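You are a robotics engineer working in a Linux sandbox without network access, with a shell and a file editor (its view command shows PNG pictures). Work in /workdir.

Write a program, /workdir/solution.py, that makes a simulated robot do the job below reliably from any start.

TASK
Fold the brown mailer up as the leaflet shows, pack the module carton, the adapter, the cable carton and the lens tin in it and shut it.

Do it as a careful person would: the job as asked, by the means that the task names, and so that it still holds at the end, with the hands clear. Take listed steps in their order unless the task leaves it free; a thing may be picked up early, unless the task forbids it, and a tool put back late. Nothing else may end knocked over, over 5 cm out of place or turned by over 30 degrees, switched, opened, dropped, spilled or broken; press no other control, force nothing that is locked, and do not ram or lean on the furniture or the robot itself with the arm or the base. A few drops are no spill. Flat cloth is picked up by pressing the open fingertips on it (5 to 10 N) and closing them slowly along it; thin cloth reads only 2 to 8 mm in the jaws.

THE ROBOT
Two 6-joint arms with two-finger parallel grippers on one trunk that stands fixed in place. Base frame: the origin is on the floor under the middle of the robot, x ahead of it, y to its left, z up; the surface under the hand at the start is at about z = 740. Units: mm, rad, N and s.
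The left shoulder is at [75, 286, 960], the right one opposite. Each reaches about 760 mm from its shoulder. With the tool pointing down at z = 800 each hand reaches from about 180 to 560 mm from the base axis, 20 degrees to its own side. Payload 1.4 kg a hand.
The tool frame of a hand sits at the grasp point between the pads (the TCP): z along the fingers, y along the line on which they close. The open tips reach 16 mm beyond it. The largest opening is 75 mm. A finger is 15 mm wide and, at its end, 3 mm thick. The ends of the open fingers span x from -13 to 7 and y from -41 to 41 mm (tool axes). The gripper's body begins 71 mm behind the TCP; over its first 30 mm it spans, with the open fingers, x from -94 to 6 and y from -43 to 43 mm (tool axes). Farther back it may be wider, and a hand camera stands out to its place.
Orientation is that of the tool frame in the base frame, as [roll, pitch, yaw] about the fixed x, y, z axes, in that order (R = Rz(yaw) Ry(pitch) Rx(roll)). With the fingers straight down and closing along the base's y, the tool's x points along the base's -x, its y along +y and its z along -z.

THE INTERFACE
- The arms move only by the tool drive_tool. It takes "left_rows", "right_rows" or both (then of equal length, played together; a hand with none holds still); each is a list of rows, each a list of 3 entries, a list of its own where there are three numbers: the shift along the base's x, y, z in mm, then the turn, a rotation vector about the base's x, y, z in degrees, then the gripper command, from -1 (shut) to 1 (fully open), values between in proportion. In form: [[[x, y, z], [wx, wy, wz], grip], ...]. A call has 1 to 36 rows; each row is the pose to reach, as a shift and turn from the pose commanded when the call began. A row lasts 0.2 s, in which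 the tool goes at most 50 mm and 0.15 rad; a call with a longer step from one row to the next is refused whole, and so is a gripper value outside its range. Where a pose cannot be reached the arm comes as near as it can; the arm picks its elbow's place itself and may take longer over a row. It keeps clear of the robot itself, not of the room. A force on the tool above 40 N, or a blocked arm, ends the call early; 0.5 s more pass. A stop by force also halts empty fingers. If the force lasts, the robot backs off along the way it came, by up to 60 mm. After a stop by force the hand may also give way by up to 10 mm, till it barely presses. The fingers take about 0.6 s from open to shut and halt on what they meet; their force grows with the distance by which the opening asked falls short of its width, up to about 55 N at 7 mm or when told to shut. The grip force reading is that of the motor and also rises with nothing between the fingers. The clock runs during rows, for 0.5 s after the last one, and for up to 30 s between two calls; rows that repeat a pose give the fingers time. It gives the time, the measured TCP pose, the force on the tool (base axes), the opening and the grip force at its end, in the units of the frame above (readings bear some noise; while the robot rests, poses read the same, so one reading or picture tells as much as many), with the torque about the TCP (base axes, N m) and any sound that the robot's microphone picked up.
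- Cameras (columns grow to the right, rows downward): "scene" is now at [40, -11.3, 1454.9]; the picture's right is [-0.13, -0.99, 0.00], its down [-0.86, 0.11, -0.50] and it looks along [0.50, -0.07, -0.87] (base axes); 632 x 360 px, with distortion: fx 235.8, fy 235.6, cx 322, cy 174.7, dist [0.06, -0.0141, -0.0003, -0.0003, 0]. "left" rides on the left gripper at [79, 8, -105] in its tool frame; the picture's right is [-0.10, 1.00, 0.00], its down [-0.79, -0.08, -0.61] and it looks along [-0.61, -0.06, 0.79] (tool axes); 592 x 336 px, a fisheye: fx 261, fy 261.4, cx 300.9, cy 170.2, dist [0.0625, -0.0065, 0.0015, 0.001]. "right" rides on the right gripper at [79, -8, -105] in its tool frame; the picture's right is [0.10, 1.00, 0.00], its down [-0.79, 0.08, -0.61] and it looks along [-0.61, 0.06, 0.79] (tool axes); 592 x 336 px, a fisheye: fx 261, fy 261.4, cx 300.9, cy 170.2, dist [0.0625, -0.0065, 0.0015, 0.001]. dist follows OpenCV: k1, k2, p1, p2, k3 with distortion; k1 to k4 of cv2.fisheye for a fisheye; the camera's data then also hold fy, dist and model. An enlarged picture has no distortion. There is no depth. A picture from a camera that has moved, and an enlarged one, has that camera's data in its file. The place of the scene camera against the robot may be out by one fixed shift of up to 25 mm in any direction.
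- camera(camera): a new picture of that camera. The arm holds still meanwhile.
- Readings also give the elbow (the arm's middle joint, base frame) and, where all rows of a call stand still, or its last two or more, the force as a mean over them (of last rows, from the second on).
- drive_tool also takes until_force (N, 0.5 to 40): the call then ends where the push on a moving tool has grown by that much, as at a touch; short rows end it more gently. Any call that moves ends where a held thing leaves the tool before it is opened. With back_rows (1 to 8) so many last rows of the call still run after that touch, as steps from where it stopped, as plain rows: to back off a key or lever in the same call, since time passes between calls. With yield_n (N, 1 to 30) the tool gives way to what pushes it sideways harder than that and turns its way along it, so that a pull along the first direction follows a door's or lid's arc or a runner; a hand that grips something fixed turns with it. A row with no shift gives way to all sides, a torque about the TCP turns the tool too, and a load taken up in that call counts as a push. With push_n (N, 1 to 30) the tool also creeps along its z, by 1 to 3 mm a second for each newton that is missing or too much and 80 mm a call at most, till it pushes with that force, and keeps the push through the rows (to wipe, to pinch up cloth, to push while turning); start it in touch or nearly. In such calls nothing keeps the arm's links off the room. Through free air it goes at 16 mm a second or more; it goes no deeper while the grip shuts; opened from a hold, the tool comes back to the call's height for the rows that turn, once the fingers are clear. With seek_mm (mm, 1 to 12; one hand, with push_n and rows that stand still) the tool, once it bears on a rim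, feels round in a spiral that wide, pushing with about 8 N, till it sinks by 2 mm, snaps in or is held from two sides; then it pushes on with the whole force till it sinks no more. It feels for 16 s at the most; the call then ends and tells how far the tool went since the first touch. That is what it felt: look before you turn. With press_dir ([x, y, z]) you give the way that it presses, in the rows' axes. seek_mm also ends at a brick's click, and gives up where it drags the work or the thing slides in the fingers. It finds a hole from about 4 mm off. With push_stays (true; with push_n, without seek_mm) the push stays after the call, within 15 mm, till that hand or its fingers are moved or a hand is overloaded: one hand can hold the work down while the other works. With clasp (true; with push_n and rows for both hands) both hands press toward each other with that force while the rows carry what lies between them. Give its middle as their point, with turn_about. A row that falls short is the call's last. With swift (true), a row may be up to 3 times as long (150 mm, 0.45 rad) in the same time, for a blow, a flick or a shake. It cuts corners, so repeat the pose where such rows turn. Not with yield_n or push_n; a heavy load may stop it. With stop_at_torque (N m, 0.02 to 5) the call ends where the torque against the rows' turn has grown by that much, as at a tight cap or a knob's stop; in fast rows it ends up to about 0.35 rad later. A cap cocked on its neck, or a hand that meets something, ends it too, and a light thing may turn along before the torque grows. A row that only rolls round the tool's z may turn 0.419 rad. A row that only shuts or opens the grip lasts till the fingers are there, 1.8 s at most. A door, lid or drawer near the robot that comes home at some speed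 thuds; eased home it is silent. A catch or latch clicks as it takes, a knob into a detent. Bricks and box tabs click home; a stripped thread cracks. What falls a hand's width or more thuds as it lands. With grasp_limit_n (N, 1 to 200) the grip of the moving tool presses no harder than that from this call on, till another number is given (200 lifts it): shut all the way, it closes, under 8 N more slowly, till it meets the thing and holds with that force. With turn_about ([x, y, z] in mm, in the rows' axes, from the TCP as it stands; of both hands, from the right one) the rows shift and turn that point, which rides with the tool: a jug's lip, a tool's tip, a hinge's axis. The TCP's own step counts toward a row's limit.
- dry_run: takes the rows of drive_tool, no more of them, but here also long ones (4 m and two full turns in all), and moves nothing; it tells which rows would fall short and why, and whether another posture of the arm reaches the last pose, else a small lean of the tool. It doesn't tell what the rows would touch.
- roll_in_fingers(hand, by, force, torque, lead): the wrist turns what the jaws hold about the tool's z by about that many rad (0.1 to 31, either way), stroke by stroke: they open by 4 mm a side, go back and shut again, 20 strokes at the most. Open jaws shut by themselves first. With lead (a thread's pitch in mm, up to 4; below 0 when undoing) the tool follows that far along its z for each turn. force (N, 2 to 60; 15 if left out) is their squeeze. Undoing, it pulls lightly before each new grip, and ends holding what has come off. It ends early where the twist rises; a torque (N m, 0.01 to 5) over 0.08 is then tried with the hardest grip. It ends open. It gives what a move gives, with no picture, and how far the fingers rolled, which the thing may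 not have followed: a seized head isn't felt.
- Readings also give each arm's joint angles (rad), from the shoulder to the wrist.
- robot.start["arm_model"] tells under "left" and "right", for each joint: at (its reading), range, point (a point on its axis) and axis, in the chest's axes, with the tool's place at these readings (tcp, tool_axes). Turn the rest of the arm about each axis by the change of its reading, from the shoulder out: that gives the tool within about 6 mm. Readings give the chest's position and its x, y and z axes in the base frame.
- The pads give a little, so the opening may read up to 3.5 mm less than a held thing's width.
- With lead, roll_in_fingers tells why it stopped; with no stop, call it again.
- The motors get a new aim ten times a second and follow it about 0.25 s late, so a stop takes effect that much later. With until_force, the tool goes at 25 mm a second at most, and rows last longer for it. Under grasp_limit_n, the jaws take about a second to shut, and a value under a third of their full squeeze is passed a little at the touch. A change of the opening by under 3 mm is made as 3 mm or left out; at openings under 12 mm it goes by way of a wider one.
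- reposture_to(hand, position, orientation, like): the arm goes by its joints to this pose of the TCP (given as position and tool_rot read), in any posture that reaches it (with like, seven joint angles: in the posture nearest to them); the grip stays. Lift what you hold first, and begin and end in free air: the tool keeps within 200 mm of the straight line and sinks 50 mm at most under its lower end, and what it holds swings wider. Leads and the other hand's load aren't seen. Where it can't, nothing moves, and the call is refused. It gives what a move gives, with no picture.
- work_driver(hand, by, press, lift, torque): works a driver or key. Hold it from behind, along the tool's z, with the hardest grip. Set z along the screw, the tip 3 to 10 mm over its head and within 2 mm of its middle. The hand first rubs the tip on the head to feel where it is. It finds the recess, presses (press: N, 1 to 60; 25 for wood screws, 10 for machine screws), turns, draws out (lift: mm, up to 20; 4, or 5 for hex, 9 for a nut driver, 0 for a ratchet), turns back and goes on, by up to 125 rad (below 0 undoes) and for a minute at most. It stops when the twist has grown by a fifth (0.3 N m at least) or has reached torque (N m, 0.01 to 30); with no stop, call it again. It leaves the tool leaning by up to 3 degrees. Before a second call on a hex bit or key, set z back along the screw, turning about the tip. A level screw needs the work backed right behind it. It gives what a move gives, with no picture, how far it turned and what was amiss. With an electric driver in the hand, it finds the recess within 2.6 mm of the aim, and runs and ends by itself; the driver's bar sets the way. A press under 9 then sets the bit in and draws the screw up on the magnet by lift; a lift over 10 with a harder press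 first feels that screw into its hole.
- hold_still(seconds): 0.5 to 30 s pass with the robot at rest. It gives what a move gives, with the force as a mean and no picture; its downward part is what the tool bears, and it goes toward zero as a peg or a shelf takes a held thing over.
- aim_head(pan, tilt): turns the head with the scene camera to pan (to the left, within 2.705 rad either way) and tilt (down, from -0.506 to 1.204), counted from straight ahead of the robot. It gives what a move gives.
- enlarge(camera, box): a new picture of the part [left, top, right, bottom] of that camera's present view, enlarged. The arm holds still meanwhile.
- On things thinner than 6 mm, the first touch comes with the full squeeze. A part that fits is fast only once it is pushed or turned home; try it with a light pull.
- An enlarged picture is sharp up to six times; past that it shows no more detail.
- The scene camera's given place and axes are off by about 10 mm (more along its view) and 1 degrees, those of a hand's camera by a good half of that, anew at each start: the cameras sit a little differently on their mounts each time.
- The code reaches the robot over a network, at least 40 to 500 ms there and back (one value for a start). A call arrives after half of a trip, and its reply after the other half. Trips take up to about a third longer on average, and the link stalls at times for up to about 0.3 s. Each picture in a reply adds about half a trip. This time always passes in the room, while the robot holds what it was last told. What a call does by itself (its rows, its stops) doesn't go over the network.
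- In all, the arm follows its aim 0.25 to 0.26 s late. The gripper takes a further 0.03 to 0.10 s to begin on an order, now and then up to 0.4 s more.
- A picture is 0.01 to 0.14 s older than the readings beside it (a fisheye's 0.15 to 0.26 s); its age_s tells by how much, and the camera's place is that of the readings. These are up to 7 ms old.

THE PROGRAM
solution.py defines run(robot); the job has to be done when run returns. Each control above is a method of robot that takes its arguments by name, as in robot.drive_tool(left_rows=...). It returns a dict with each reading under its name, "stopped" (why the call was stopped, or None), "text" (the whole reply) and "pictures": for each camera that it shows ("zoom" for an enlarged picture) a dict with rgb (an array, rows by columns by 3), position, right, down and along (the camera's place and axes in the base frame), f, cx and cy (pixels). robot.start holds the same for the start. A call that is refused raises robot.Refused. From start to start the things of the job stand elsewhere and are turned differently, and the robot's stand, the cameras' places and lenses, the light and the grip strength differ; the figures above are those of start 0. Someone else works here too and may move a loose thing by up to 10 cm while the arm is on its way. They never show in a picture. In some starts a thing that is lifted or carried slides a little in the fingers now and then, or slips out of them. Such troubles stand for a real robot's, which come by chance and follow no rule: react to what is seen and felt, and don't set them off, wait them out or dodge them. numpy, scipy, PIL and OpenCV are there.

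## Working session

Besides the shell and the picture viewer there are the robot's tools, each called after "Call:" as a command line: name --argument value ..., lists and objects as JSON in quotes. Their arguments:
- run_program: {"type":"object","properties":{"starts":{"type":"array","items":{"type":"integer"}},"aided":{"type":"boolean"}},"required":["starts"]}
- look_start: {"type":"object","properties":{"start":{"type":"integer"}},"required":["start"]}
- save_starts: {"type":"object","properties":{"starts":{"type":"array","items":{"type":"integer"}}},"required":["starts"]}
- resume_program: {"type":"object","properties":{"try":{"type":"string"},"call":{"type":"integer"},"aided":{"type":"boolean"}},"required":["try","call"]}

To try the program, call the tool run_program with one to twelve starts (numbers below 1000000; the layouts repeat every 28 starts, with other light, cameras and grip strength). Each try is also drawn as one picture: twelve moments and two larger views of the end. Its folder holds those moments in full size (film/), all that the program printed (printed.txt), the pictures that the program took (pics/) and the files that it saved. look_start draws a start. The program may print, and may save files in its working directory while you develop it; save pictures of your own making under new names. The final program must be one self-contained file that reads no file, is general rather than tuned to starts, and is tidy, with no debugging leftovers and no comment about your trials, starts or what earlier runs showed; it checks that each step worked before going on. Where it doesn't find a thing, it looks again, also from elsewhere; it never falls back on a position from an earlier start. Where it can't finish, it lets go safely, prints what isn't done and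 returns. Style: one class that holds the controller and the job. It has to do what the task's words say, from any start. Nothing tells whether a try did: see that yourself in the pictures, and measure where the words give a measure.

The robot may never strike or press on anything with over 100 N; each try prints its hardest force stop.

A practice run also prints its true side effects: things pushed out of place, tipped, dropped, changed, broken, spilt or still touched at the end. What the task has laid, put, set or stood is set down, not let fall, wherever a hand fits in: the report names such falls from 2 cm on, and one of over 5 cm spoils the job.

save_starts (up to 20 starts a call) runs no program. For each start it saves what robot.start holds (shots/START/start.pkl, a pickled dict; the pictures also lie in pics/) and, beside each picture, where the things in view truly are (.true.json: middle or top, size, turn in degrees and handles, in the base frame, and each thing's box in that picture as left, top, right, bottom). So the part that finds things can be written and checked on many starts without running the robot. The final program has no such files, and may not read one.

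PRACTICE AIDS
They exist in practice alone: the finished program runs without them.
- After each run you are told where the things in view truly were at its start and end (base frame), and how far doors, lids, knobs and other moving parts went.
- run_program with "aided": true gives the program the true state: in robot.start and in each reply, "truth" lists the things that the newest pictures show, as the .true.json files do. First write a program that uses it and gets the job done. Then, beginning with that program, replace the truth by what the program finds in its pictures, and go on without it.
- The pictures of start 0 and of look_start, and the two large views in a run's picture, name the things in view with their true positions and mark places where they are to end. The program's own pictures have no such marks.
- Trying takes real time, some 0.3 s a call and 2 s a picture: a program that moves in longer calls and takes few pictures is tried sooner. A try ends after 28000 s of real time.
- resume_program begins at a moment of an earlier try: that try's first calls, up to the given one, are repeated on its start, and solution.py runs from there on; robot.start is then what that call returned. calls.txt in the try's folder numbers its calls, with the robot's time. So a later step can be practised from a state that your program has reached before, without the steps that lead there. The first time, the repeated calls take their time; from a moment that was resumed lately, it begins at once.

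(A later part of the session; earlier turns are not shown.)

```bash
cd /workdir; cat src/d_pack.py
```

```text
    # ------------------------------------------------------------ the table and the things on it

    def survey(self):
        """Finds the things that are not yet packed, the table's edge and what else stands on it."""
        wanted, things = [name for name in THINGS if name not in self.packed], {}
        for spread in (400, 520):
            self.park(spread)
            self.look()
            views = [self.zoom([(x, side * y, TABLE) for x in (230, 790) for y in (-20, 560)]) for side in (-1, 1)]
            paints = [paint_map(view.rgb) for view in views]
            for name in (name for name in wanted if name not in things):
                found = [find_thing(view, self.masked(view, seen, name), THINGS[name], (200, -620), (600, 1240))
                         for view, seen in zip(views, paints)]
                for score, body in sorted(found, key=lambda match: -match[0]):
                    body = self.spot(name, body) if score > 0.3 and name not in things else None
                    if body is not None:
                        things[name] = body
            if len(things) == len(wanted):
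                break
        self.things.update(things)
        self.things.update({name: self.seek(name) for name in wanted if name not in things})
        self.draw_map(views, paints)

    def seek(self, name):
        """Looks for a thing with the hands' cameras: beside the mailer, behind it and in it."""
        for hand in (THINGS[name].hand, OTHER[THINGS[name].hand]):
            s, found = SIDE[hand], []
            for x, y, bearing in [(330, 320, 0), (470, 330, 0), (520, 260, 60), (380, 170, 70)]:
                lookout = pose(rot_z(s * bearing) @ aim(-UP, (-1, 0, 0)), (x, -s * y, TABLE + 180))
                self.come(hand, dict(pose=lookout, grip=1), dict(rows=2))
                view = self.look(hand)
                paints = self.masked(view, paint_map(view.rgb), name)
                found.append(find_thing(view, paints, THINGS[name], (200, -620), (600, 1240)))
                self.note('   seek', name, hand, found[-1][0], found[-1][1] and found[-1][1].place[:2, 3])
            self.park()
            score, body = max(found, key=lambda match: match[0])
            if score > 0.55:
                return body
        raise Trouble(f"the {name} is not in sight")

    def spot(self, name, body, hand=None):
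        """The thing as a close view shows it near where it is thought to be, or None."""
        middle = body.place[:3, 3]
        view = self.look(hand) if hand else self.zoom([middle - 70, middle + 70])
        paints = paint_map(view.rgb) if hand else self.masked(view, paint_map(view.rgb), name)
        score, body = find_thing(view, paints, THINGS[name], middle[:2] - 45, (90, 90), middle[2])
        self.note('   spot', name, hand, score, body and body.place[:2, 3], body and heading(body.place))
        expected = (hand or self.inside(middle)) and body is not None and np.linalg.norm(body.place[:3, 3] - middle) < 14
        return body if score > (0.45 if expected else 0.68) else None

    def masked(self, view, paints, name):
        """The paints without the shade in the mailer and the other packed things, and with a mark where
        the front wall may hide this one."""
        masked, poses = np.uint8(paints), panel_poses(self.box, self.folds)
        masked[(silhouette(view, poses) > 0) & (paints == DARK)] = paint("card")
        for other in set(self.packed) - {name}:
            hull = cv2.convexHull(np.int32(project(view, np.vstack(body_corners(self.things[other])))))
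            cv2.fillConvexPoly(masked, hull, paint("card"))
        if self.locked:
            masked[silhouette(view, poses, ["front wall"]) > 0] = HIDDEN
        own = (paints == paint(THINGS[name].paint)) & (THINGS[name].paint != "white")
        return np.where(own, paints, masked)

    def draw_map(self, views, paints):
        kinds = [("mat",), ("red",), ("red", "white", "card")]
        right, left = (top_view(view._replace(rgb=np.float32(np.dstack(
            [np.isin(seen, [paint(name) for name in kind]) for kind in kinds]))),
            MAP_CORNER, MAP_SIZE, MAP_STEP, TABLE) for view, seen in zip(views, paints))
        middle = cells((0, 0))[1]
        mat, red, tall = np.moveaxis(np.uint8(np.hstack([right[:, :middle], left[:, middle:]]) > 0.4), -1, 0)
        solid = cv2.morphologyEx(mat, cv2.MORPH_OPEN, disc(8))
        first = int(np.percentile(solid[:, middle - 160:middle + 160].argmax(0), 25))
        self.edge, self.wall = MAP_CORNER + MAP_STEP * np.array([first, np.median(solid[first + 12:first + 140].argmax(1))])
        eye, poses = views[0].pose[:3, 3], panel_poses(self.box, self.folds)
        known = [np.vstack(body_corners(body)) for body in self.things.values()]
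        known += [carry(poses[name], panel.corners) for name, panel in PANELS.items()]
        foreign = 1 - widened(np.max([shadow(eye, points) for points in known], axis=0), 8)
        foreign[:cells((self.edge + 10, 0))[0]] = 0
        low = np.maximum(red, cv2.morphologyEx(1 - mat, cv2.MORPH_OPEN, disc(5))) * foreign
        tall = cv2.morphologyEx(tall * foreign, cv2.MORPH_CLOSE, disc(5))
        self.clutter = np.maximum(14 * low, 80 * cv2.morphologyEx(tall, cv2.MORPH_OPEN, disc(14)))
        self.bare = 1 - low
        self.bare[:cells((self.edge + 10, 0))[0]] = 0

    def heights(self, but=None, box=None, folds=None):
        """How high the table is built up, cell by cell."""
        heights = patch() if self.clutter is None else self.clutter.copy()
        solids = [np.vstack(body_corners(body)) for name, body in self.things.items() if name != but]
        if self.box is not None:
            poses = panel_poses(self.box if box is None else box, self.folds if folds is None else folds)
            solids += [carry(poses[name], panel.corners) for name, panel in PANELS.items()]
        for points in solids:
            top = np.uint8(np.clip(points[:, 2].max() - TABLE, 0, 255))
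            heights = np.maximum(heights, top * patch(cv2.convexHull(np.float32(points[:, :2]))[:, 0]))
        return widened(heights, 5)

    # ------------------------------------------------------------ taking and setting down

    def strain(self, hand, heights, tip, width):
        """How awkward it is to come to a thing with the fingertips there; None if it cannot be done."""
        poses = [tip, backed(tip, 25), backed(tip, 70), raised(tip, 35)]
        room = min(headroom(heights, place, min(OPENING, width + 24)) for place in poses)
        if room < 0.5 or min(map(self.off_wall, poses)) < 0:
            return None
        postures = []
        for place in poses:
            postures.append(self.posture(hand, place))
            if postures[-1] is None or np.abs(postures[-1] - postures[0]).max() > 1:
                return None
        return abs(postures[0][5]) + 0.3 * abs(postures[0][4] - np.pi / 2)

    def grasps(self, hand, heights, body, bearings, leans):
        """The grasps that can be made, lean by lean and the easiest first."""
        for degrees, skew, short in leans:
            turns = range(0, 360, 20) if body.round else [bearing + side for bearing in bearings for side in {skew, -skew}]
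            grasps = [grasp_on(body, bearing, degrees, short / (1 + body.round)) for bearing in turns]
            strains = [self.strain(hand, heights, grasp.frame @ grasp.tip, grasp.width) for grasp in grasps]
            for _, _, index in sorted((grasp.width > 50, strain, index) for index, (grasp, strain)
                                      in enumerate(zip(grasps, strains)) if strain is not None):
                yield grasps[index]

    def packing_grasp(self, name, body, heights):
        """A grasp with which the thing can be set on its berth, or None."""
        thing = THINGS[name]
        bearings, leans = ((90, 270), (8, 18, 0, 26)) if thing.berth[1] > 0 else ((0, 180), (22, 26))
        return next(self.grasps(thing.hand, heights, body, bearings, [(degrees, 0, 0) for degrees in leans]), None)

    def stays(self, name, hand, within):
        """Follows a thing with a hand's camera; whether it lies where it did, within so many mm and degrees."""
        before = self.things[name]
        body = self.spot(name, before, hand)
        if body is None:
            raise Trouble(f"the {name} is no longer where it was")
        change = invert(before.place) @ body.place
        angle = 0 if body.round else (heading(change) + 90) % 180 - 90
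        self.things[name] = body._replace(place=before.place @ slide(*change[:2, 3], angle))
        return max(np.linalg.norm(change[:2, 3]), abs(angle)) < within and (body.size == before.size).all()

    def lay_down(self, name):
        """Tips a thing that has come to stand on its end onto its face again."""
        hand, body, heights = THINGS[name].hand, self.things[name], self.heights(name)
        for degrees, bearing, spin in product((0, 25, -25), (0, 180), (0, 180, 90, 270)):
            frame, rotation = body.place @ slide(0, 0, bearing), rot_y(-degrees) @ rot_z(spin) @ aim(-UP, (-1, 0, 0))
            start, end = (frame @ pose(rotation, (x, 0, body.size[2] - 12)) for x in (-35, 25))
            if all(self.strain(hand, heights, place, 0) is not None for place in (start, end)):
                self.come(hand, dict(pose=raised(start, 35), grip=-1), dict(pose=start))
                self.go(hand, 4, dict(pose=end))
                self.things[name] = Body(np.array(THINGS[name].size), False, frame @ slide(40, 0, 90))
                return self.let_go(hand, 35)
        raise Trouble(f"the hand cannot get at the {name}")

    def reach_for(self, name, choose):
        """Brings the open fingers close over a thing. Gives the grasp and its pose in the thing's frame."""
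        hand = THINGS[name].hand
        for _ in range(5):
            if self.things[name].size[2] > 50:
                self.lay_down(name)
            grasp = choose(self.things[name])
            if grasp is None:
                break
            hold, wide = invert(self.things[name].place) @ grasp.frame @ grasp.tip, grip_for(grasp.width + 24)
            way = self.route(hand, backed(self.things[name].place @ hold, 70), self.heights())
            self.move(speed=40, **{hand: [dict(station, grip=wide, rows=1) for station in way] + [dict(rows=2)]})
            if self.stays(name, hand, 11):
                self.move(speed=20, **{hand: [dict(pose=backed(self.things[name].place @ hold, 35))]})
                self.settle(hand, 1.5)
                if self.stays(name, hand, 6):
                    return grasp, hold
        raise Trouble(f"the hand cannot get at the {name}")

    def take(self, name, choose):
        """Lifts a thing by the grasp that `choose` gives for it."""
        hand = THINGS[name].hand
        grasp, hold = self.reach_for(name, choose)
        tip = self.things[name].place @ hold
        self.move(speed=8, **{hand: [dict(pose=tip), dict(rows=1)]})
        self.note('   down', gap_between(tip, self.actual(hand))[0], [x['centre'] for x in self.robot.truth or [] if x['name'] == name])
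        if self.actual(hand)[2, 3] > tip[2, 3] + 6:
            raise Trouble(f"the fingers do not get down beside the {name}")
        self.move(squeeze=25, **{hand: [dict(grip=-1, rows=1), dict(rows=6)]})
        self.check_hold(name, grasp)
        self.move(speed=10, **{hand: [dict(pose=raised(tip, 35))]})
        self.check_hold(name, grasp)
        return grasp

    def check_hold(self, name, grasp):
        gap = self.reading[THINGS[name].hand + "_finger_gap"]
        self.note('   holds', gap, grasp.width)
        if not -7 < gap - grasp.width < 12:
            raise Trouble(f"the {name} is not well between the fingers")

    def set_down(self, name, grasp, tip, play):
        """Lowers a thing till it bears, opens the fingers by some play and lifts them off."""
        hand = THINGS[name].hand
        height = self.goal(hand)[2, 3] - tip[2, 3]
        self.settle(hand, 1.5)
        self.check_hold(name, grasp)
        self.move(speed=10, **{hand: [dict(pose=blend(tip, self.goal(hand), 0.3))]})
        self.move(speed=5, **{hand: [dict(pose=tip), dict(push=(0, 0, -1), rows=2)]})
        gap = max(self.reading[hand + "_finger_gap"], grasp.width - 3) + play
        self.move(squeeze=200, **{hand: [dict(grip=grip_for(gap), rows=1), dict(rows=3)]})
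        self.move(speed=12, **{hand: [dict(pose=raised(tip, height), push=(0, 0, 0))]})

    # ------------------------------------------------------------ making room

    def plan_move(self, name, body, banned, tray):
        """A grasp, and a frame to bring it to off the banned cells, from where the thing can be
        packed if any such place is free."""
        hand = THINGS[name].hand
        heights, later = self.heights(name), self.heights(name, *tray)
        free = cv2.erode(self.bare * (1 - banned) * (np.maximum(heights, later) == 0), disc(18))
        base = self.true[hand].points[0, :2]
        places = np.array([(x, y) for x in range(280, 680, 15) for y in range(-550, 551, 15)])
        places = places[free[tuple(cells(places).T)] > 0]
        room = cv2.distanceTransform(free, cv2.DIST_L2, 3)[tuple(cells(places).T)] * MAP_STEP
        reach = np.linalg.norm(places - base, axis=1)
        cost = (0.3 * np.linalg.norm(places - body.place[:2, 3], axis=1) + np.maximum(np.abs(reach - 420), 50)
                - 4 * np.minimum(room, 40))
        places = places[np.argsort(cost)][np.sort(cost) < np.inf][:400]
        leans = [(10, 0, 0), (25, 0, 0), (35, 0, 0), (44, 0, 0), (44, 0, 10), (44, 20, 8), (48, 0, 14), (48, 20, 12),
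                 (52, 0, 15), (52, 20, 13)]
        spare = None
        for grasp in islice(self.grasps(hand, heights, body, (90, 270, 0, 180), leans), 3):
            for place in places[np.linalg.norm(places - base, axis=1) < 620][:120:2]:
                outward = np.degrees(np.arctan2(*(place - base)[::-1]))
                for bearing in outward + np.array([0, 45, -45, 80, -80]):
                    frame = pose(rot_z(bearing), (*place, TABLE))
                    moved = body._replace(place=frame @ invert(grasp.frame) @ body.place)
                    if (widened(patch(body_corners(moved)[0]), 6) * (banned | 1 - self.bare | (heights > 0))).any():
                        continue
                    if self.strain(hand, heights, frame @ grasp.tip, grasp.width) is None:
                        continue
                    if self.packing_grasp(name, moved, later) is not None:
                        return grasp, frame
                    spare = spare or (grasp, frame)
        return spare

    def move_thing(self, name, banned, tray):
        """Sets a thing down somewhere else on the table."""
        hand, plan = THINGS[name].hand, []

        def choose(body):
            plan[:] = self.plan_move(name, body, banned, tray) or [None]
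            return plan[0]

        grasp, frame = self.take(name, choose), plan[1]
        self.note('move', name, 'to', frame[:2, 3], heading(frame))
        tip = frame @ grasp.tip
        self.move(speed=30, **{hand: self.route(hand, raised(tip, 35), self.heights(name))})
        self.set_down(name, grasp, tip, 20)
        self.things[name] = self.things[name]._replace(place=frame @ invert(grasp.frame) @ self.things[name].place)

    def in_the_way(self, banned):
        return [name for name, body in self.things.items()
                if name not in self.packed and (patch(body_corners(body)[0]) * banned).any()]

    def move_off(self, names, banned):
        """Moves things off the banned cells, to where they can be packed from."""
        for name in names:
            self.guarded(f"moving the {name}", lambda: self.move_thing(name, banned, (self.home, TRAY)))
        self.survey()

    def elbow_room(self):
        return patch(flat(self.home, both_sides(HALF_ELBOW_ROOM)))

    def clear_workplace(self):
        self.survey()
        for _ in range(6):
            astray = self.in_the_way(self.elbow_room())
            if not astray:
                return
            self.move_off(astray, self.elbow_room())
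        raise Trouble("there is no room to fold the mailer")

    # ------------------------------------------------------------ packing

    def inside(self, points, margin=0):
        """Whether these points lie within the walls of the folded tray, by a margin along u and v."""
        return len(self.locked) == 2 and (np.abs(carry(invert(self.box), points)[..., :2]) + margin < (90, 55)).all()

    def stowed(self, body):
        """Whether a thing lies in the mailer, clear of where the lid, its wings and the tuck flap go."""
        return self.inside(body_corners(body)[0], (6, 1)) and body.size[2] < 50

    def pack(self, name):
        def choose(body):
            return self.packing_grasp(name, body, self.heights(name))

        if choose(self.things[name]) is None:
            near = widened(patch(flat(self.box, both_sides([(150, -90), (150, 90)]))), 60)
            self.move_thing(name, near, (self.box, self.folds))
        else:
            self.bring_in(name, self.take(name, choose))

    def bring_in(self, name, grasp):
        """Carries a thing round the lid and over the wall and sets it on its berth."""
        thing, hand = THINGS[name], THINGS[name].hand
        frame = self.box @ berth_frame(thing, grasp.width)
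        tip = frame @ grasp.tip
        over = pose(at=74 * frame[:3, 2] - 8 * (thing.berth[1] < 0) * self.box[:3, 1]) @ tip
        beside, rise = (pose(tip[:3, :3], carry(self.box, (SIDE[hand] * u, -25, w))) for u, w in [(235, 42), (150, 82)])
        self.move(speed=30, **{hand: self.route(hand, beside, self.heights(name))})
        self.check_hold(name, grasp)
        self.move(speed=20, **{hand: [dict(pose=rise), dict(pose=over)]})
        self.set_down(name, grasp, tip, 13)
        self.things[name] = self.things[name]._replace(place=self.box @ raised(slide(*thing.berth, 90), CARD / 2))

    def check_packed(self, name):
        """Looks where a thing has got to, and finds all of them anew if that is not in the mailer."""
        self.inspect({"lid": (-20, 30)})
        body = self.spot(name, self.things[name]) if self.inside(self.things[name].place[:3, 3]) else None
        if body is None:
            self.survey()
        else:
            self.things[name] = body
        self.note('packed?', name, carry(invert(self.box), self.things[name].place[:3, 3]), heading(invert(self.box) @ self.things[name].place))
        if self.stowed(self.things[name]):
            self.packed.append(name)
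```

```bash
cd /workdir; cat src/b_ctl.py src/f_job.py src/dev.py
```

```text
class Packer:
    """The controller of both arms and the job."""

    def __init__(self, robot):
        self.robot = robot
        self.reading = robot.start
        chest = np.array(robot.start["chest position"])
        self.arms = {h: make_arm(robot.start["arm_model"][h], chest) for h in HANDS}
        self.told_mount = {h: invert(self.read_pose(h)) @ make_view(robot.start["pictures"][h]).pose
                           for h in HANDS}
        self.true, self.mount, self.head_fix = dict(self.arms), dict(self.told_mount), np.eye(4)
        self.sightings, self.placings, self.head = [], [], robot.start["head pan, tilt"]
        self.box, self.home, self.folds = None, None, dict.fromkeys(PANELS, 0)
        self.clicked, self.locked = False, set()
        self.things, self.packed, self.clutter, self.bare = {}, [], None, None
        self.edge, self.wall = None, -465.0
        self.grip = {h: 1.0 for h in HANDS}
        self.sent = {h: forward(self.arms[h], self.read_angles(h)) for h in HANDS}
        self.owed, self.wanted, self.push, self.lead, self.bias = {}, {}, {}, {}, {}
        self.forget_aims()

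    # ------------------------------------------------------------ moving

    def read_angles(self, hand):
        return np.array(self.reading[hand + "_joint angles"])[JOINTS]

    def read_pose(self, hand):
        rotation = Rotation.from_euler("xyz", self.reading[hand + "_tool_rot"]).as_matrix()
        return pose(rotation, self.reading[hand + "_position"]) @ pose(at=(0, 0, TIP))

    def link_angles(self, hand):
        """The readings, less the play by which the upright first joint trails its motor."""
        return self.read_angles(hand) - np.eye(6)[0] * PLAY * self.lead[hand][0] / LAG[0]

    def tip_at(self, hand, angles):
        return forward(self.true[hand], angles + sag(self.true[hand], angles))

    def actual(self, hand):
        """Where the fingertips are, by the calibrated arm."""
        return self.tip_at(hand, self.link_angles(hand))

    def goal(self, hand):
        """Where the fingertips were last sent."""
        return self.tip_at(hand, self.wanted[hand])

    def miss(self, hand):
        return np.linalg.norm(self.actual(hand)[:3, 3] - self.goal(hand)[:3, 3])

    def forget_aims(self):
        """Lets the next move begin from where the hands are."""
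        self.owed = {}
        for hand in HANDS:
            self.wanted[hand] = self.read_angles(hand)
            self.push[hand], self.lead[hand], self.bias[hand] = np.zeros(3), np.zeros(6), np.zeros(6)

    def solve(self, hand, goal, near, margin=0.03, exact=False):
        """Joint readings at which the fingertips are truly at the goal, or None."""
        angles = inverse(self.true[hand], goal, near, margin)
        if angles is None and not exact:
            angles = nearly(self.true[hand], goal, near, margin)
        return None if angles is None else angles - sag(self.true[hand], angles)

    def plan(self, ways, speed):
        """Rows of (joint angles, push, grip) for each hand, through the ways' stations in step."""
        rows = {h: [] for h in ways}
        state = {h: (self.goal(h), self.push[h], self.grip[h]) for h in ways}
        angles = dict(self.wanted)
        for index in range(max(len(way) for way in ways.values())):
            ends, count = {}, 1
            for hand, way in ways.items():
                station = way[min(index, len(way) - 1)]
                start, push, grip = state[hand]
                ends[hand] = (station.get("pose", start), np.array(station.get("push", push), float),
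                              station.get("grip", grip))
                shift, spin = gap_between(start, ends[hand][0])
                need = (np.linalg.norm(shift) + 2 * np.linalg.norm(ends[hand][1] - push)) / speed
                need = max(need, np.linalg.norm(spin) / min(0.11, 0.012 * speed),
                           station.get("rows", 3 * abs(ends[hand][2] - grip) / 2))
                count = max(count, int(np.ceil(need - 1e-6)))
            for hand in ways:
                (start, push, grip), (end, end_push, end_grip) = state[hand], ends[hand]
                for share in np.arange(1, count + 1) / count:
                    angles[hand] = self.solve(hand, blend(start, end, share), angles[hand])
                    if angles[hand] is None:
                        raise Trouble(f"the {hand} hand cannot reach {np.round(end[:3, 3])}")
                    rows[hand].append((angles[hand], push + (end_push - push) * share,
                                       grip + (end_grip - grip) * share))
                state[hand] = ends[hand]
        return rows

    def reaches(self, hand, *goals):
        """Whether the hand can go through these poses."""
        try:
            self.plan({hand: [dict(pose=goal) for goal in goals]}, 60)
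        except Trouble:
            return False
        return True

    def posture(self, hand, goal, margin=0.08, exact=True):
        """Joint readings for a pose anywhere about the table, or None."""
        arm = self.true[hand]
        wrist = carry(goal, WRIST) - arm.points[0]
        seed = np.array([np.arctan2(wrist[1], wrist[0]) * arm.axes[0, 2], 0.9, 1.4, 0.8, 1.57, 0])
        twist = invert(forward(arm, seed)) @ goal
        seed[5] = np.arctan2(twist[1, 0] - twist[0, 1], twist[0, 0] + twist[1, 1]) * (arm.axes[5] @ arm.tip[:3, 2])
        return self.solve(hand, goal, np.clip(seed, *arm.limits.T), margin, exact)

    def off_wall(self, tip):
        """How far a hand and its wrist keep from the wall at the table's right end, beyond a margin."""
        return min(carry(tip, hand_points(OPENING))[:, 1].min() - 12, carry(tip, WRIST)[1] - 75) - self.wall

    def route(self, hand, goal, heights=None):
        """Stations that lead to a pose by turning all joints evenly, over whatever is in the way."""
        here, start, end = self.goal(hand), self.wanted[hand], self.posture(hand, goal, 0.03, False)
        if end is None:
            raise Trouble(f"the {hand} hand cannot reach {np.round(goal[:3, 3])}")
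        count = 2 + int(max(np.linalg.norm(gap_between(here, goal)[0]) / 30, np.abs(end - start).max() / 0.11))
        postures = np.linspace(start, end, count + 1)[1:-1]
        plain = [self.tip_at(hand, angles) for angles in postures]
        way = [raised(place, z - place[2, 3]) for place, z in zip(plain, np.linspace(here[2, 3], goal[2, 3], count + 1)[1:])]
        least = min(0, self.off_wall(here), self.off_wall(goal))
        way = [pose(at=(0, max(0, least - self.off_wall(place)), 0)) @ place for place in way]
        if heights is not None:
            lifts = maximum_filter1d([max(0, 8 - headroom(heights, place, OPENING, True)) for place in way], 3)
            way = [raised(place, lift) for place, lift in zip(way, lifts)]
        way = [place if self.solve(hand, place, angles, 0.05, True) is not None else spare
               for place, spare, angles in zip(way, plain, postures)]
        return [dict(pose=place) for place in way + [goal]]

    def command(self, hand, angles, push):
        """The pose to ask for: it leads the joints' friction and winds them up for the push."""
        arm = self.arms[hand]
        change = angles - self.wanted[hand]
        self.lead[hand] = np.clip(self.lead[hand] + 3 * change, -LAG, LAG)
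        self.bias[hand] = self.bias[hand] * np.exp(-np.abs(change).max() / 0.8)
        self.wanted[hand], self.push[hand] = angles, push
        wind_up = jacobian(arm, angles)[1][:3].T @ push / 1000 / STIFFNESS
        asked = np.clip(angles + self.lead[hand] + self.bias[hand] + wind_up,
                        arm.limits[:, 0] + 0.015, arm.limits[:, 1] - 0.015)
        return forward(arm, asked)

    def move(self, speed=30.0, squeeze=None, **ways):
        """Leads hands through stations, at `speed` mm a row. A station is a dict that may give
        a pose, a push (N, base axes) to exert there, a grip and a least number of rows."""
        rows = self.plan(ways, speed)
        self.send([{h: (self.command(h, angles, push), grip) for h, (angles, push, grip) in zip(ways, step)}
                   for step in zip(*rows.values())], squeeze)

    def send(self, steps, squeeze):
        """Plays steps, each of which gives some hands a pose to ask for and a grip. Card that
        springs from between the fingers stops the arms, a jolt may make a pressing arm slack and
        a pose may fall a little short: the arms then go on from where they are."""
        for _ in range(len(steps) + 8):
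            rows, last, before = [], dict(self.sent), dict(self.sent)
            for index, step in enumerate({**self.owed, **step} for step in steps):
                count = 1 + int(max(span(last[h], end) for h, (end, _) in step.items()))
                rows += [(index, {h: (blend(last[h], end, (k + 1) / count), grip)
                                  for h, (end, grip) in step.items()}) for k in range(count)]
                last.update({h: end for h, (end, _) in step.items()})
            self.drive([row for _, row in rows[:36]], squeeze)
            why, done = self.reading["stopped"], 36
            short = re.findall(r"(\w+) hand out of reach.*?row (\d+).*?short by ([\d.]+) mm and ([\d.]+)", self.reading["text"])
            self.owed = {h: (self.sent[h], self.grip[h]) for h in HANDS if why or self.slack(h)}
            self.sent.update({h: forward(self.arms[h], self.read_angles(h)) for h in self.owed})
            if self.owed and not why: self.note('SLACK', list(self.owed))
            if why:
                if "left the tool" not in why:
                    break
                done = int(re.search(r"in row (\d+)", why).group(1)) - 1
            elif short:
                why, done = "a pose is out of reach", int(short[0][1])
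                misses = {hand: max(float(mm) / 46, float(rad) / 0.14) for hand, _, mm, rad in short}
                self.note('SHORT', short)
                for hand, (end, self.grip[hand]) in rows[done - 1][1].items():
                    start = rows[done - 2][1][hand][0] if done > 1 else before[hand]
                    self.sent[hand] = blend(end, start, min(1, misses.get(hand, 0) / (span(start, end) + 1e-6)))
                if max(misses.values()) > 0.75:
                    break
            if done >= len(rows):
                return
            steps = steps[rows[done][0]:]
        self.forget_aims()
        raise Trouble(f"a move was cut short: {why}")

    def slack(self, hand):
        """Whether an arm exerts no force though its command lies far from where it is."""
        lag = np.linalg.norm(gap_between(self.read_pose(hand), self.sent[hand])[0])
        if lag > 25 and np.linalg.norm(self.reading[hand + "_force"]) < 3.5: self.note('LAG', hand, lag, self.push[hand], self.reading[hand + "_force"])
        return lag > (25 if np.linalg.norm(self.push[hand]) > 9 else 50) and np.linalg.norm(self.reading[hand + "_force"]) < 3

    def drive(self, rows, squeeze):
        tables = {"grasp_limit_n": squeeze} if squeeze else {}
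        for hand in rows[0]:
            origin = backed(self.sent[hand], TIP)
            gaps = [(*gap_between(origin, backed(row[hand][0], TIP)), row[hand][1]) for row in rows]
            tables[hand + "_rows"] = [[shift.tolist(), np.degrees(spin).tolist(), float(np.clip(grip, -1, 1))]
                                      for shift, spin, grip in gaps]
        self.reading = self.robot.drive_tool(**tables)
        for hand in rows[0]:
            self.sent[hand], self.grip[hand] = rows[-1][hand]
        self.clicked |= "click" in self.reading["text"]

    def settle(self, hand, within=1.2):
        """Trims the command of a free hand, for the moves to come too, till it is where it was sent."""
        for _ in range(4):
            if self.miss(hand) < within:
                return
            if self.miss(hand) > 22:
                raise Trouble(f"the {hand} hand is held up")
            error = np.clip(self.wanted[hand] - self.link_angles(hand), -0.02, 0.02)
            self.bias[hand] = self.bias[hand] + 0.8 * error
            self.lead[hand] = np.clip(self.lead[hand] + 3 * error, -LAG, LAG)
            self.move(**{hand: [dict(rows=2)]})

    def park(self, spread=400):
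        """Lifts the hands and takes them out of the head camera's way."""
        ways = {}
        for hand in HANDS:
            y = max(-SIDE[hand] * spread, min(self.wall + 85, -375))
            aside = pose(aim(-UP, (-1, 0, 0)), (650 - abs(y), y, TABLE + 220))
            if np.linalg.norm(gap_between(self.goal(hand), aside)[0]) > 10:
                ways[hand] = [dict(station, push=(0, 0, 0)) for station in self.route(hand, aside, self.heights())]
        if ways:
            self.move(speed=45, **ways)
        for hand in ways:
            if self.miss(hand) > 14:
                self.note('ASTRAY', hand, gap_between(self.actual(hand), self.goal(hand))[0])
                tool = backed(self.sent[hand], TIP)
                self.reading = self.robot.reposture_to(
                    hand=hand, position=tool[:3, 3].tolist(), like=self.reading[hand + "_joint angles"],
                    orientation=Rotation.from_matrix(tool[:3, :3]).as_euler("xyz").tolist())

    # ------------------------------------------------------------ looking

    def look(self, camera="scene"):
        view = make_view(self.robot.camera(camera=camera)["pictures"][camera])
        if camera == "scene":
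            self.scene = view
            return view._replace(pose=view.pose @ self.head_fix)
        return view._replace(pose=self.actual(camera) @ self.mount[camera])

    def zoom(self, points):
        """An enlarged head picture that holds the points."""
        pixels = project(self.scene, points, self.scene.pose @ self.head_fix)
        height, width = self.scene.rgb.shape[:2]
        middle = (pixels.min(0) + pixels.max(0)) / 2
        half = np.array([width, height]) / 2 * np.clip((np.ptp(pixels, axis=0) / (width, height)).max(), 1 / 6, 1)
        middle = np.clip(middle, half, (width, height) - half)
        box = [int(round(edge)) for edge in np.r_[middle - half, middle + half]]
        view = make_view(self.robot.enlarge(camera="scene", box=box)["pictures"]["zoom"])
        return view._replace(pose=view.pose @ self.head_fix)

    def search_blank(self):
        """The flat blank's rough pose, by matching its shape anywhere on the table."""
        step, corner, half = 4.0, (-100, -800), 75
        kind = card_map(top_view(self.look(), corner, (1300, 1600), step, TABLE))
        best = (0, None)
        for yaw in range(0, 360, 3):
            corners = carry(pose(rot_z(yaw)), np.c_[OUTLINE, 0 * OUTLINE[:, 0]])
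            shape = np.zeros((2 * half + 1,) * 2, np.float32)
            cv2.fillPoly(shape, [np.int32(np.round(corners[:, 1::-1] / step)) + half], 1)
            area = shape.sum()
            shape = 2 * shape - cv2.dilate(shape, np.ones((11, 11)))
            score = cv2.matchTemplate(np.maximum(kind, 0), shape, cv2.TM_CCORR) / area
< truncated lines 265-286 >
...n * unit(OUTLINE - (0, 60))
        return carry(self.box, np.c_[rim, 0 * rim[:, 0]])

    def find_blank(self):
        """Finds the flat blank, with the head turned if need be. Gives the head camera's pose as it is
        told and, in the blank's frame, as it is seen."""
        self.park()
        for pan, down in [(0, 1.0), (0.4, 0.9), (-0.4, 0.9), (0, 0.8)]:
            if np.abs(np.subtract(self.head, (pan, down))).max() > 0.01:
                self.head, self.reading = (pan, down), self.robot.aim_head(pan=pan, tilt=down)
            self.box = self.search_blank()
            view = None if self.box is None else self.zoom(self.around_blank(45))
            seen = view and locate_camera(view, self.box)
            if seen is not None:
                self.box = level(view.pose @ invert(seen[0]) @ self.box) if self.placings else self.box
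                seen = locate_camera(view, self.box)
            if seen is not None:
                return view.pose, invert(self.box) @ seen[0]
        raise Trouble("the flat mailer is not in sight")

    def shoot_blank(self):
        """Pictures of the blank by the hands' cameras, each with its hand and joint angles."""
        middle, shots = carry(self.box, (0, 60, 0)), []
        frame = pose(rot_z(-90), (np.clip(middle[0] - 60, 400, 440), 0.5 * middle[1], TABLE))
        for inward, ahead, spin, u, v, w in SURVEY:
            goals = {h: frame @ pose(tilt(h, inward, ahead, spin), (SIDE[h] * u, v, w)) for h in HANDS}
            ways = {h: [dict(pose=goal, grip=1), dict(rows=2)] for h, goal in goals.items() if self.reaches(h, goal)}
            if ways:
                self.move(**ways)
            shots += [(h, self.link_angles(h), self.look(h)) for h in ways]
        return shots

    def calibrate(self):
        """Finds the arms' errors and the cameras' seats from views of the blank, while that lies still."""
        told, seen = self.find_blank()
        for _ in range(4):
            shots, before = self.shoot_blank(), told @ invert(seen)
            told, seen = self.find_blank()
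            change = invert(before) @ told @ invert(seen)
            self.note('blank change', change[:3, 3], heading(change))
            if np.linalg.norm(change[:2, 3]) < 3 and abs(heading(change)) < 1:
                break
        self.placings.append(self.box)
        earlier = list(self.sightings)
        for search in (True, False):
            self.sightings = list(earlier)
            for hand, angles, view in shots:
                found = locate_camera(view._replace(pose=self.tip_at(hand, angles) @ self.mount[hand]), self.box, search)
                if found is not None:
                    weight = np.linalg.inv(np.linalg.cholesky(found[1] / 2 + np.diag([0.3] * 3 + [0.001] * 3) ** 2))
                    self.sightings.append((hand, angles, len(self.placings) - 1, invert(found[0]) @ self.box, weight))
            if min(sum(sighting[0] == h for sighting in self.sightings) for h in HANDS) < 4:
                raise Trouble("the hands' cameras do not see the flat mailer")
            self.fit_calibration()
        self.head_fix = self.head_fix @ invert(told) @ self.box @ seen

    def fit_calibration(self):
        own = np.r_[[0.008] * 3, [0.04] * 3, 12, 4, 5, 0.005, 0.015, 0.005, 4, 4, 9, [0.007] * 3]
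        spread = np.r_[own, own, [30, 30, 0.05] * len(self.placings)]
        sagged = [angles + sag(self.true[hand], angles) for hand, angles, *_ in self.sightings]

        def unpack(x):
            errors = dict(zip(HANDS, x[:36].reshape(2, 18)))
            return ({h: corrected(self.arms[h], errors[h]) for h in HANDS},
                    {h: self.told_mount[h] @ nudge(errors[h][12:]) for h in HANDS},
                    [blank @ nudge([u, v, 0, 0, 0, yaw]) for blank, (u, v, yaw) in zip(self.placings, x[36:].reshape(-1, 3))])

        def misfit(x):
            (arms, mounts, blanks), parts = unpack(x), [x / spread]
            for (hand, _, placing, seen, weight), angles in zip(self.sightings, sagged):
                error = seen @ invert(blanks[placing]) @ forward(arms[hand], angles) @ mounts[hand]
                parts.append(weight @ np.r_[error[:3, 3], cv2.Rodrigues(error[:3, :3])[0].ravel()])
            return np.concatenate(parts)

        start = least_squares(misfit, 0 * spread, x_scale=spread, max_nfev=4).x
        fit = least_squares(misfit, start, x_scale=spread, loss="soft_l1", f_scale=2, ftol=1e-3)
        self.true, self.mount, self.placings = unpack(fit.x)
        self.box = self.placings[-1]
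        self.note('calibration', len(self.sightings), fit.fun[len(spread):].std(), np.degrees(fit.x[3:6]), np.degrees(fit.x[21:24]), self.box[:2, 3], heading(self.box))

    # ------------------------------------------------------------ the job

    def withdraw(self):
        """Sets down what a hand holds and lifts the hands off whatever they touch, a pressing one last."""
        for hand in sorted(HANDS, key=lambda h: self.reading[h + "_force"][2]):
            gap, here = self.reading[hand + "_finger_gap"], self.actual(hand)
            self.go(hand, 10, dict(pose=here, push=(0, 0, 0), rows=4))
            while gap > 14 and self.grip[hand] < -0.99 and self.miss(hand) < 9 and self.goal(hand)[2, 3] > TABLE + 8:
                self.go(hand, 6, dict(pose=raised(self.goal(hand), max(-12, TABLE + 7 - self.goal(hand)[2, 3]))))
            if grip_for(gap - 0.8) > self.grip[hand]:
                self.move(squeeze=200, **{hand: [dict(grip=grip_for(gap + 14), rows=4)]})
            if here[2, 3] < TABLE + 215:
                above = raised(self.goal(hand), 75)
                upright = here[2, 2] < -0.45 and self.reaches(hand, above)
                self.go(hand, 12, dict(pose=above if upright else backed(self.goal(hand), 60)))

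    def guarded(self, what, step):
        """Does a step and parks the hands, after taking them off the work if it has gone wrong."""
        for action in (step, self.withdraw, self.withdraw, self.park):
            try:
                action()
                return self.park()
            except (Trouble, self.robot.Refused) as trouble:
                print(f"{what}: {trouble}")
        raise Trouble("the hands are not free to move")

    def attempt(self, what, step, check, done, tries=5):
        """Does a step until a look shows that it has worked; puts right what has been shifted meanwhile."""
        for count in range(tries):
            if done():
                self.mark(what.replace(' ', '_'))
                return
            if self.strayed():
                self.put_back()
            if count > 1 and len(self.locked) < 2:
                self.guarded("the things", self.clear_workplace)
            self.guarded(what, step)
            check()
        if not done():
            raise Trouble(f"{what} did not succeed in {tries} tries")

    def folded(self, degrees, *names):
        return all(self.folds[name] >= degrees for name in names)

    def fold_tray(self):
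        def inspect_walls():
            self.inspect({"front wall": (0, 110), "back wall": (0, 110)})

        self.attempt("raising the front wall", self.raise_front_wall, inspect_walls, lambda: self.folded(76, "front wall"))
        self.attempt("raising the back wall", self.raise_back_wall, inspect_walls, lambda: self.folded(76, "back wall"))
        for hand in HANDS[::-1]:
            ears = dict.fromkeys([f"{hand} back ear", f"{hand} front ear"], (-20, 110))
            self.attempt(f"folding the {hand} ears", lambda: self.fold_ears(hand),
                         lambda: self.inspect({**STANDING, **ears}), lambda: self.folded(68, *ears))
        for hand in HANDS:
            self.attempt(f"rolling the {hand} wall", lambda: self.roll_wall(hand), lambda: self.inspect_side(hand),
                         lambda: hand in self.locked)

    def pack_things(self):
        self.survey()
        for name in THINGS:
            self.attempt(f"packing the {name}", lambda: self.pack(name), lambda: self.check_packed(name),
                         lambda: name in self.packed, 8)

    def close_mailer(self):
        self.fold_wings()
        self.attempt("shutting the lid", self.shut_lid, self.inspect_lid, lambda: self.folded(85, "lid", "tuck"))

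    def do_job(self):
        stages = [("looking at the flat mailer", self.calibrate), ("bringing it into place", self.place_blank),
                  ("folding the tray", self.fold_tray), ("packing the things", self.pack_things),
                  ("shutting the lid", self.close_mailer)]
        for index, (_, stage) in enumerate(stages):
            try:
                stage()
            except (Trouble, self.robot.Refused) as trouble:
                print(f"Given up: {trouble}. Not done: " + "; ".join(what for what, _ in stages[index:]))
                with suppress(Trouble):
                    self.guarded("letting go", self.withdraw)
                return
        print("The mailer is folded, packed and shut.")
    def note(self, *a):
        print(f"[{self.robot.n}]", *[np.round(x, 2).tolist() if isinstance(x, (np.ndarray, float, np.floating)) else x for x in a])

    def mark(self, name):
        import pickle
        if os.path.exists(f'mark_{name}.pkl') and name in self.__dict__.setdefault('marked', set()): return
        self.__dict__.setdefault('marked', set()).add(name)
        d = {k: v for k, v in self.__dict__.items() if k != 'robot'}
        d['reading'] = {k: v for k, v in d['reading'].items() if k != 'pictures'}
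        d['arms'] = {h: tuple(a) for h, a in d['arms'].items()}; d['true'] = {h: tuple(a) for h, a in d['true'].items()}
        d['things'] = {k: tuple(b) for k, b in d['things'].items()}
        d['scene'] = tuple(d['scene']._replace(rgb=d['scene'].rgb * 0))
        pickle.dump((self.robot.n, d), open(f'mark_{name}.pkl', 'wb'))
        print('MARK', name, 'call', self.robot.n, 'clock', self.reading.get('clock'))

    def state(self, **k):
        pass

    def tell(self, label='', hands=HANDS, pic=False):
        if pic: self.snap()
        shown = self.__dict__.setdefault('shown', {})
        s = ' '.join(f"{k}={v:.0f}" for k, v in sorted(self.robot.fresh.items()) if abs(v - shown.get(k, 0)) > 1.4 or (not hands and abs(v) > 1.4))
        shown.update({k: v for k, v in self.robot.fresh.items() if f'{k}=' in s})
        m = [x for x in self.robot.truth or [] if x['name'] == 'brown mailer']
        b = f" box{[int(c) for c in m[0]['centre']]} {m[0]['yaw']:.0f} t{m[0]['tilt']}" if m else ''
        if b != shown.get('box'): s += b; shown['box'] = b
        for h in hands:
            B = invert(self.box)
            s += f" | {h[0]} at{np.round(carry(B, self.actual(h)[:3, 3])).astype(int).tolist()} err{np.round(B[:3,:3] @ (self.actual(h)[:3, 3] - self.goal(h)[:3, 3])).astype(int).tolist()} F{np.round(B[:3,:3] @ self.reading[h + '_force']).astype(int).tolist()}"
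        print(f"[{self.robot.n}] {label}: {s}".replace(', ', ','))

    def snap(self):
        return self.zoom(carry(self.box, [(-230, -130, 0), (230, -130, 0), (-150, 200, 60), (150, 200, 60)]))


import builtins, os
def print(*a, **k):
    if __name__ == 'core': return builtins.print(*a)
    with open('notes.txt', 'a') as f: builtins.print(*a, file=f)


class Proxy:
    def __init__(self, robot, n=0):
        self._r, self.n, self.start, self.Refused, self.truth, self.log = robot, n, robot.start, robot.Refused, robot.start.get('truth'), []
        self.known, self.fresh = {}, {}
    def __getattr__(self, name):
        f = getattr(self._r, name)
        def call(**k):
            self.n += 1
            r = f(**k)
            self.truth = r.get('truth', self.truth)
            if 'truth' in r:
                self.fresh = {short(x['name']): x['now'] for x in r['truth'] if 'now' in x}; self.known.update(self.fresh)
            self.log.append((self.n, name, k, {a: b for a, b in r.items() if a != 'pictures'}))
            if r.get('stopped') and 'left the tool' not in str(r['stopped']): print(f'[{self.n}] STOP', str(r['stopped'])[:90])
            for line in r['text'].split('\n'):
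                if any(w in line.lower() for w in ('sound', 'click', 'thud', 'heard', 'crack', 'leant')): print(f'[{self.n}] SOUND', line)
            return r
        return call


def run(robot):
    import pickle, base64, zlib, traceback, time
    t0 = time.time()
    if STATE:
        key = min(STATE, key=lambda k: abs(k[-1] - robot.start['clock']) + 30 * np.abs(np.subtract(k[:-1], robot.start.get('left_joint angles', k[:-1]))).sum()) if 'clock' in robot.start else None
        if key is None:
            key = min(STATE, key=lambda k: pick(STATE[k], robot.start))
        n, d = pickle.loads(zlib.decompress(base64.b64decode(STATE[key])))
        p = Packer.__new__(Packer); p.__dict__.update(d); p.robot = Proxy(robot, n)
        p.arms = {h: Arm(*a) for h, a in p.arms.items()}; p.true = {h: Arm(*a) for h, a in p.true.items()}; p.scene = View(*p.scene); revive(p)
    else:
        p = Packer(Proxy(robot))
    try:
        experiment(p)
    except Exception:
        print(traceback.format_exc()); builtins.print(p.robot.n, ' '.join(x.name for x in traceback.extract_tb(__import__('sys').exc_info()[2])[2:]), traceback.format_exc().splitlines()[-1][:200])
    pickle.dump(p.robot.log, open('log.pkl', 'wb'))
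    builtins.print('real time', round(time.time() - t0), 'cpu', round(time.process_time()))


def mkst(p):
    def st(R, at, push=None, off=(0, 0, 0), **k):
        B = p.box
        if push is not None: k['push'] = B[:3, :3] @ np.array(push, float)
        return dict(pose=B @ pose(R, np.array(at, float) - R @ np.array(off, float)), **k)
    return st

def ang(p, name):
    return p.robot.fresh.get(name, float('nan'))

def short(name):
    name = name.replace('brown mailer ', '')
    for a, b in [('left ', 'l'), ('right ', 'r'), ('lid wing', 'W'), ('wing', 'W'), ('wall top', 'T'), ('outer wall', 'O'), ('inner wall', 'I'), ('front ear', 'fe'), ('back ear', 'be'), ('front wall', 'F'), ('back wall', 'B'), ('tuck flap', 'K'), ('tuck', 'K'), ('lid', 'L')]:
        name = name.replace(a, b)
    return name

LONG = {short(n): n for n in PANELS}
def folds(**k): return {LONG[a]: b for a, b in k.items()}

def revive(p):
    for k, v in dict(head=(0, 1.0), bias={h: np.zeros(6) for h in HANDS}, clicked=False, locked=set(), owed={}, things={}, packed=[], clutter=None, bare=None, edge=None, wall=-485.0).items(): p.__dict__.setdefault(k, v)
    if p.edge is not None: p.__dict__.setdefault('home', pose(rot_z(-90), (max(395, p.edge + 144) if p.edge < 275 else p.edge + 88, 0, 741.5)))
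    p.folds = {**dict.fromkeys(PANELS, 0), **p.folds}
    p.things = {k: Body(*b) for k, b in p.things.items()}

def pick(raw, start):
    import pickle, base64, zlib
    n, d = pickle.loads(zlib.decompress(base64.b64decode(raw)))
    cam = list(start['pictures'].values())[0]
    return np.abs(np.subtract(cam['position'], View(*d['scene']).pose[:3, 3])).sum()
```

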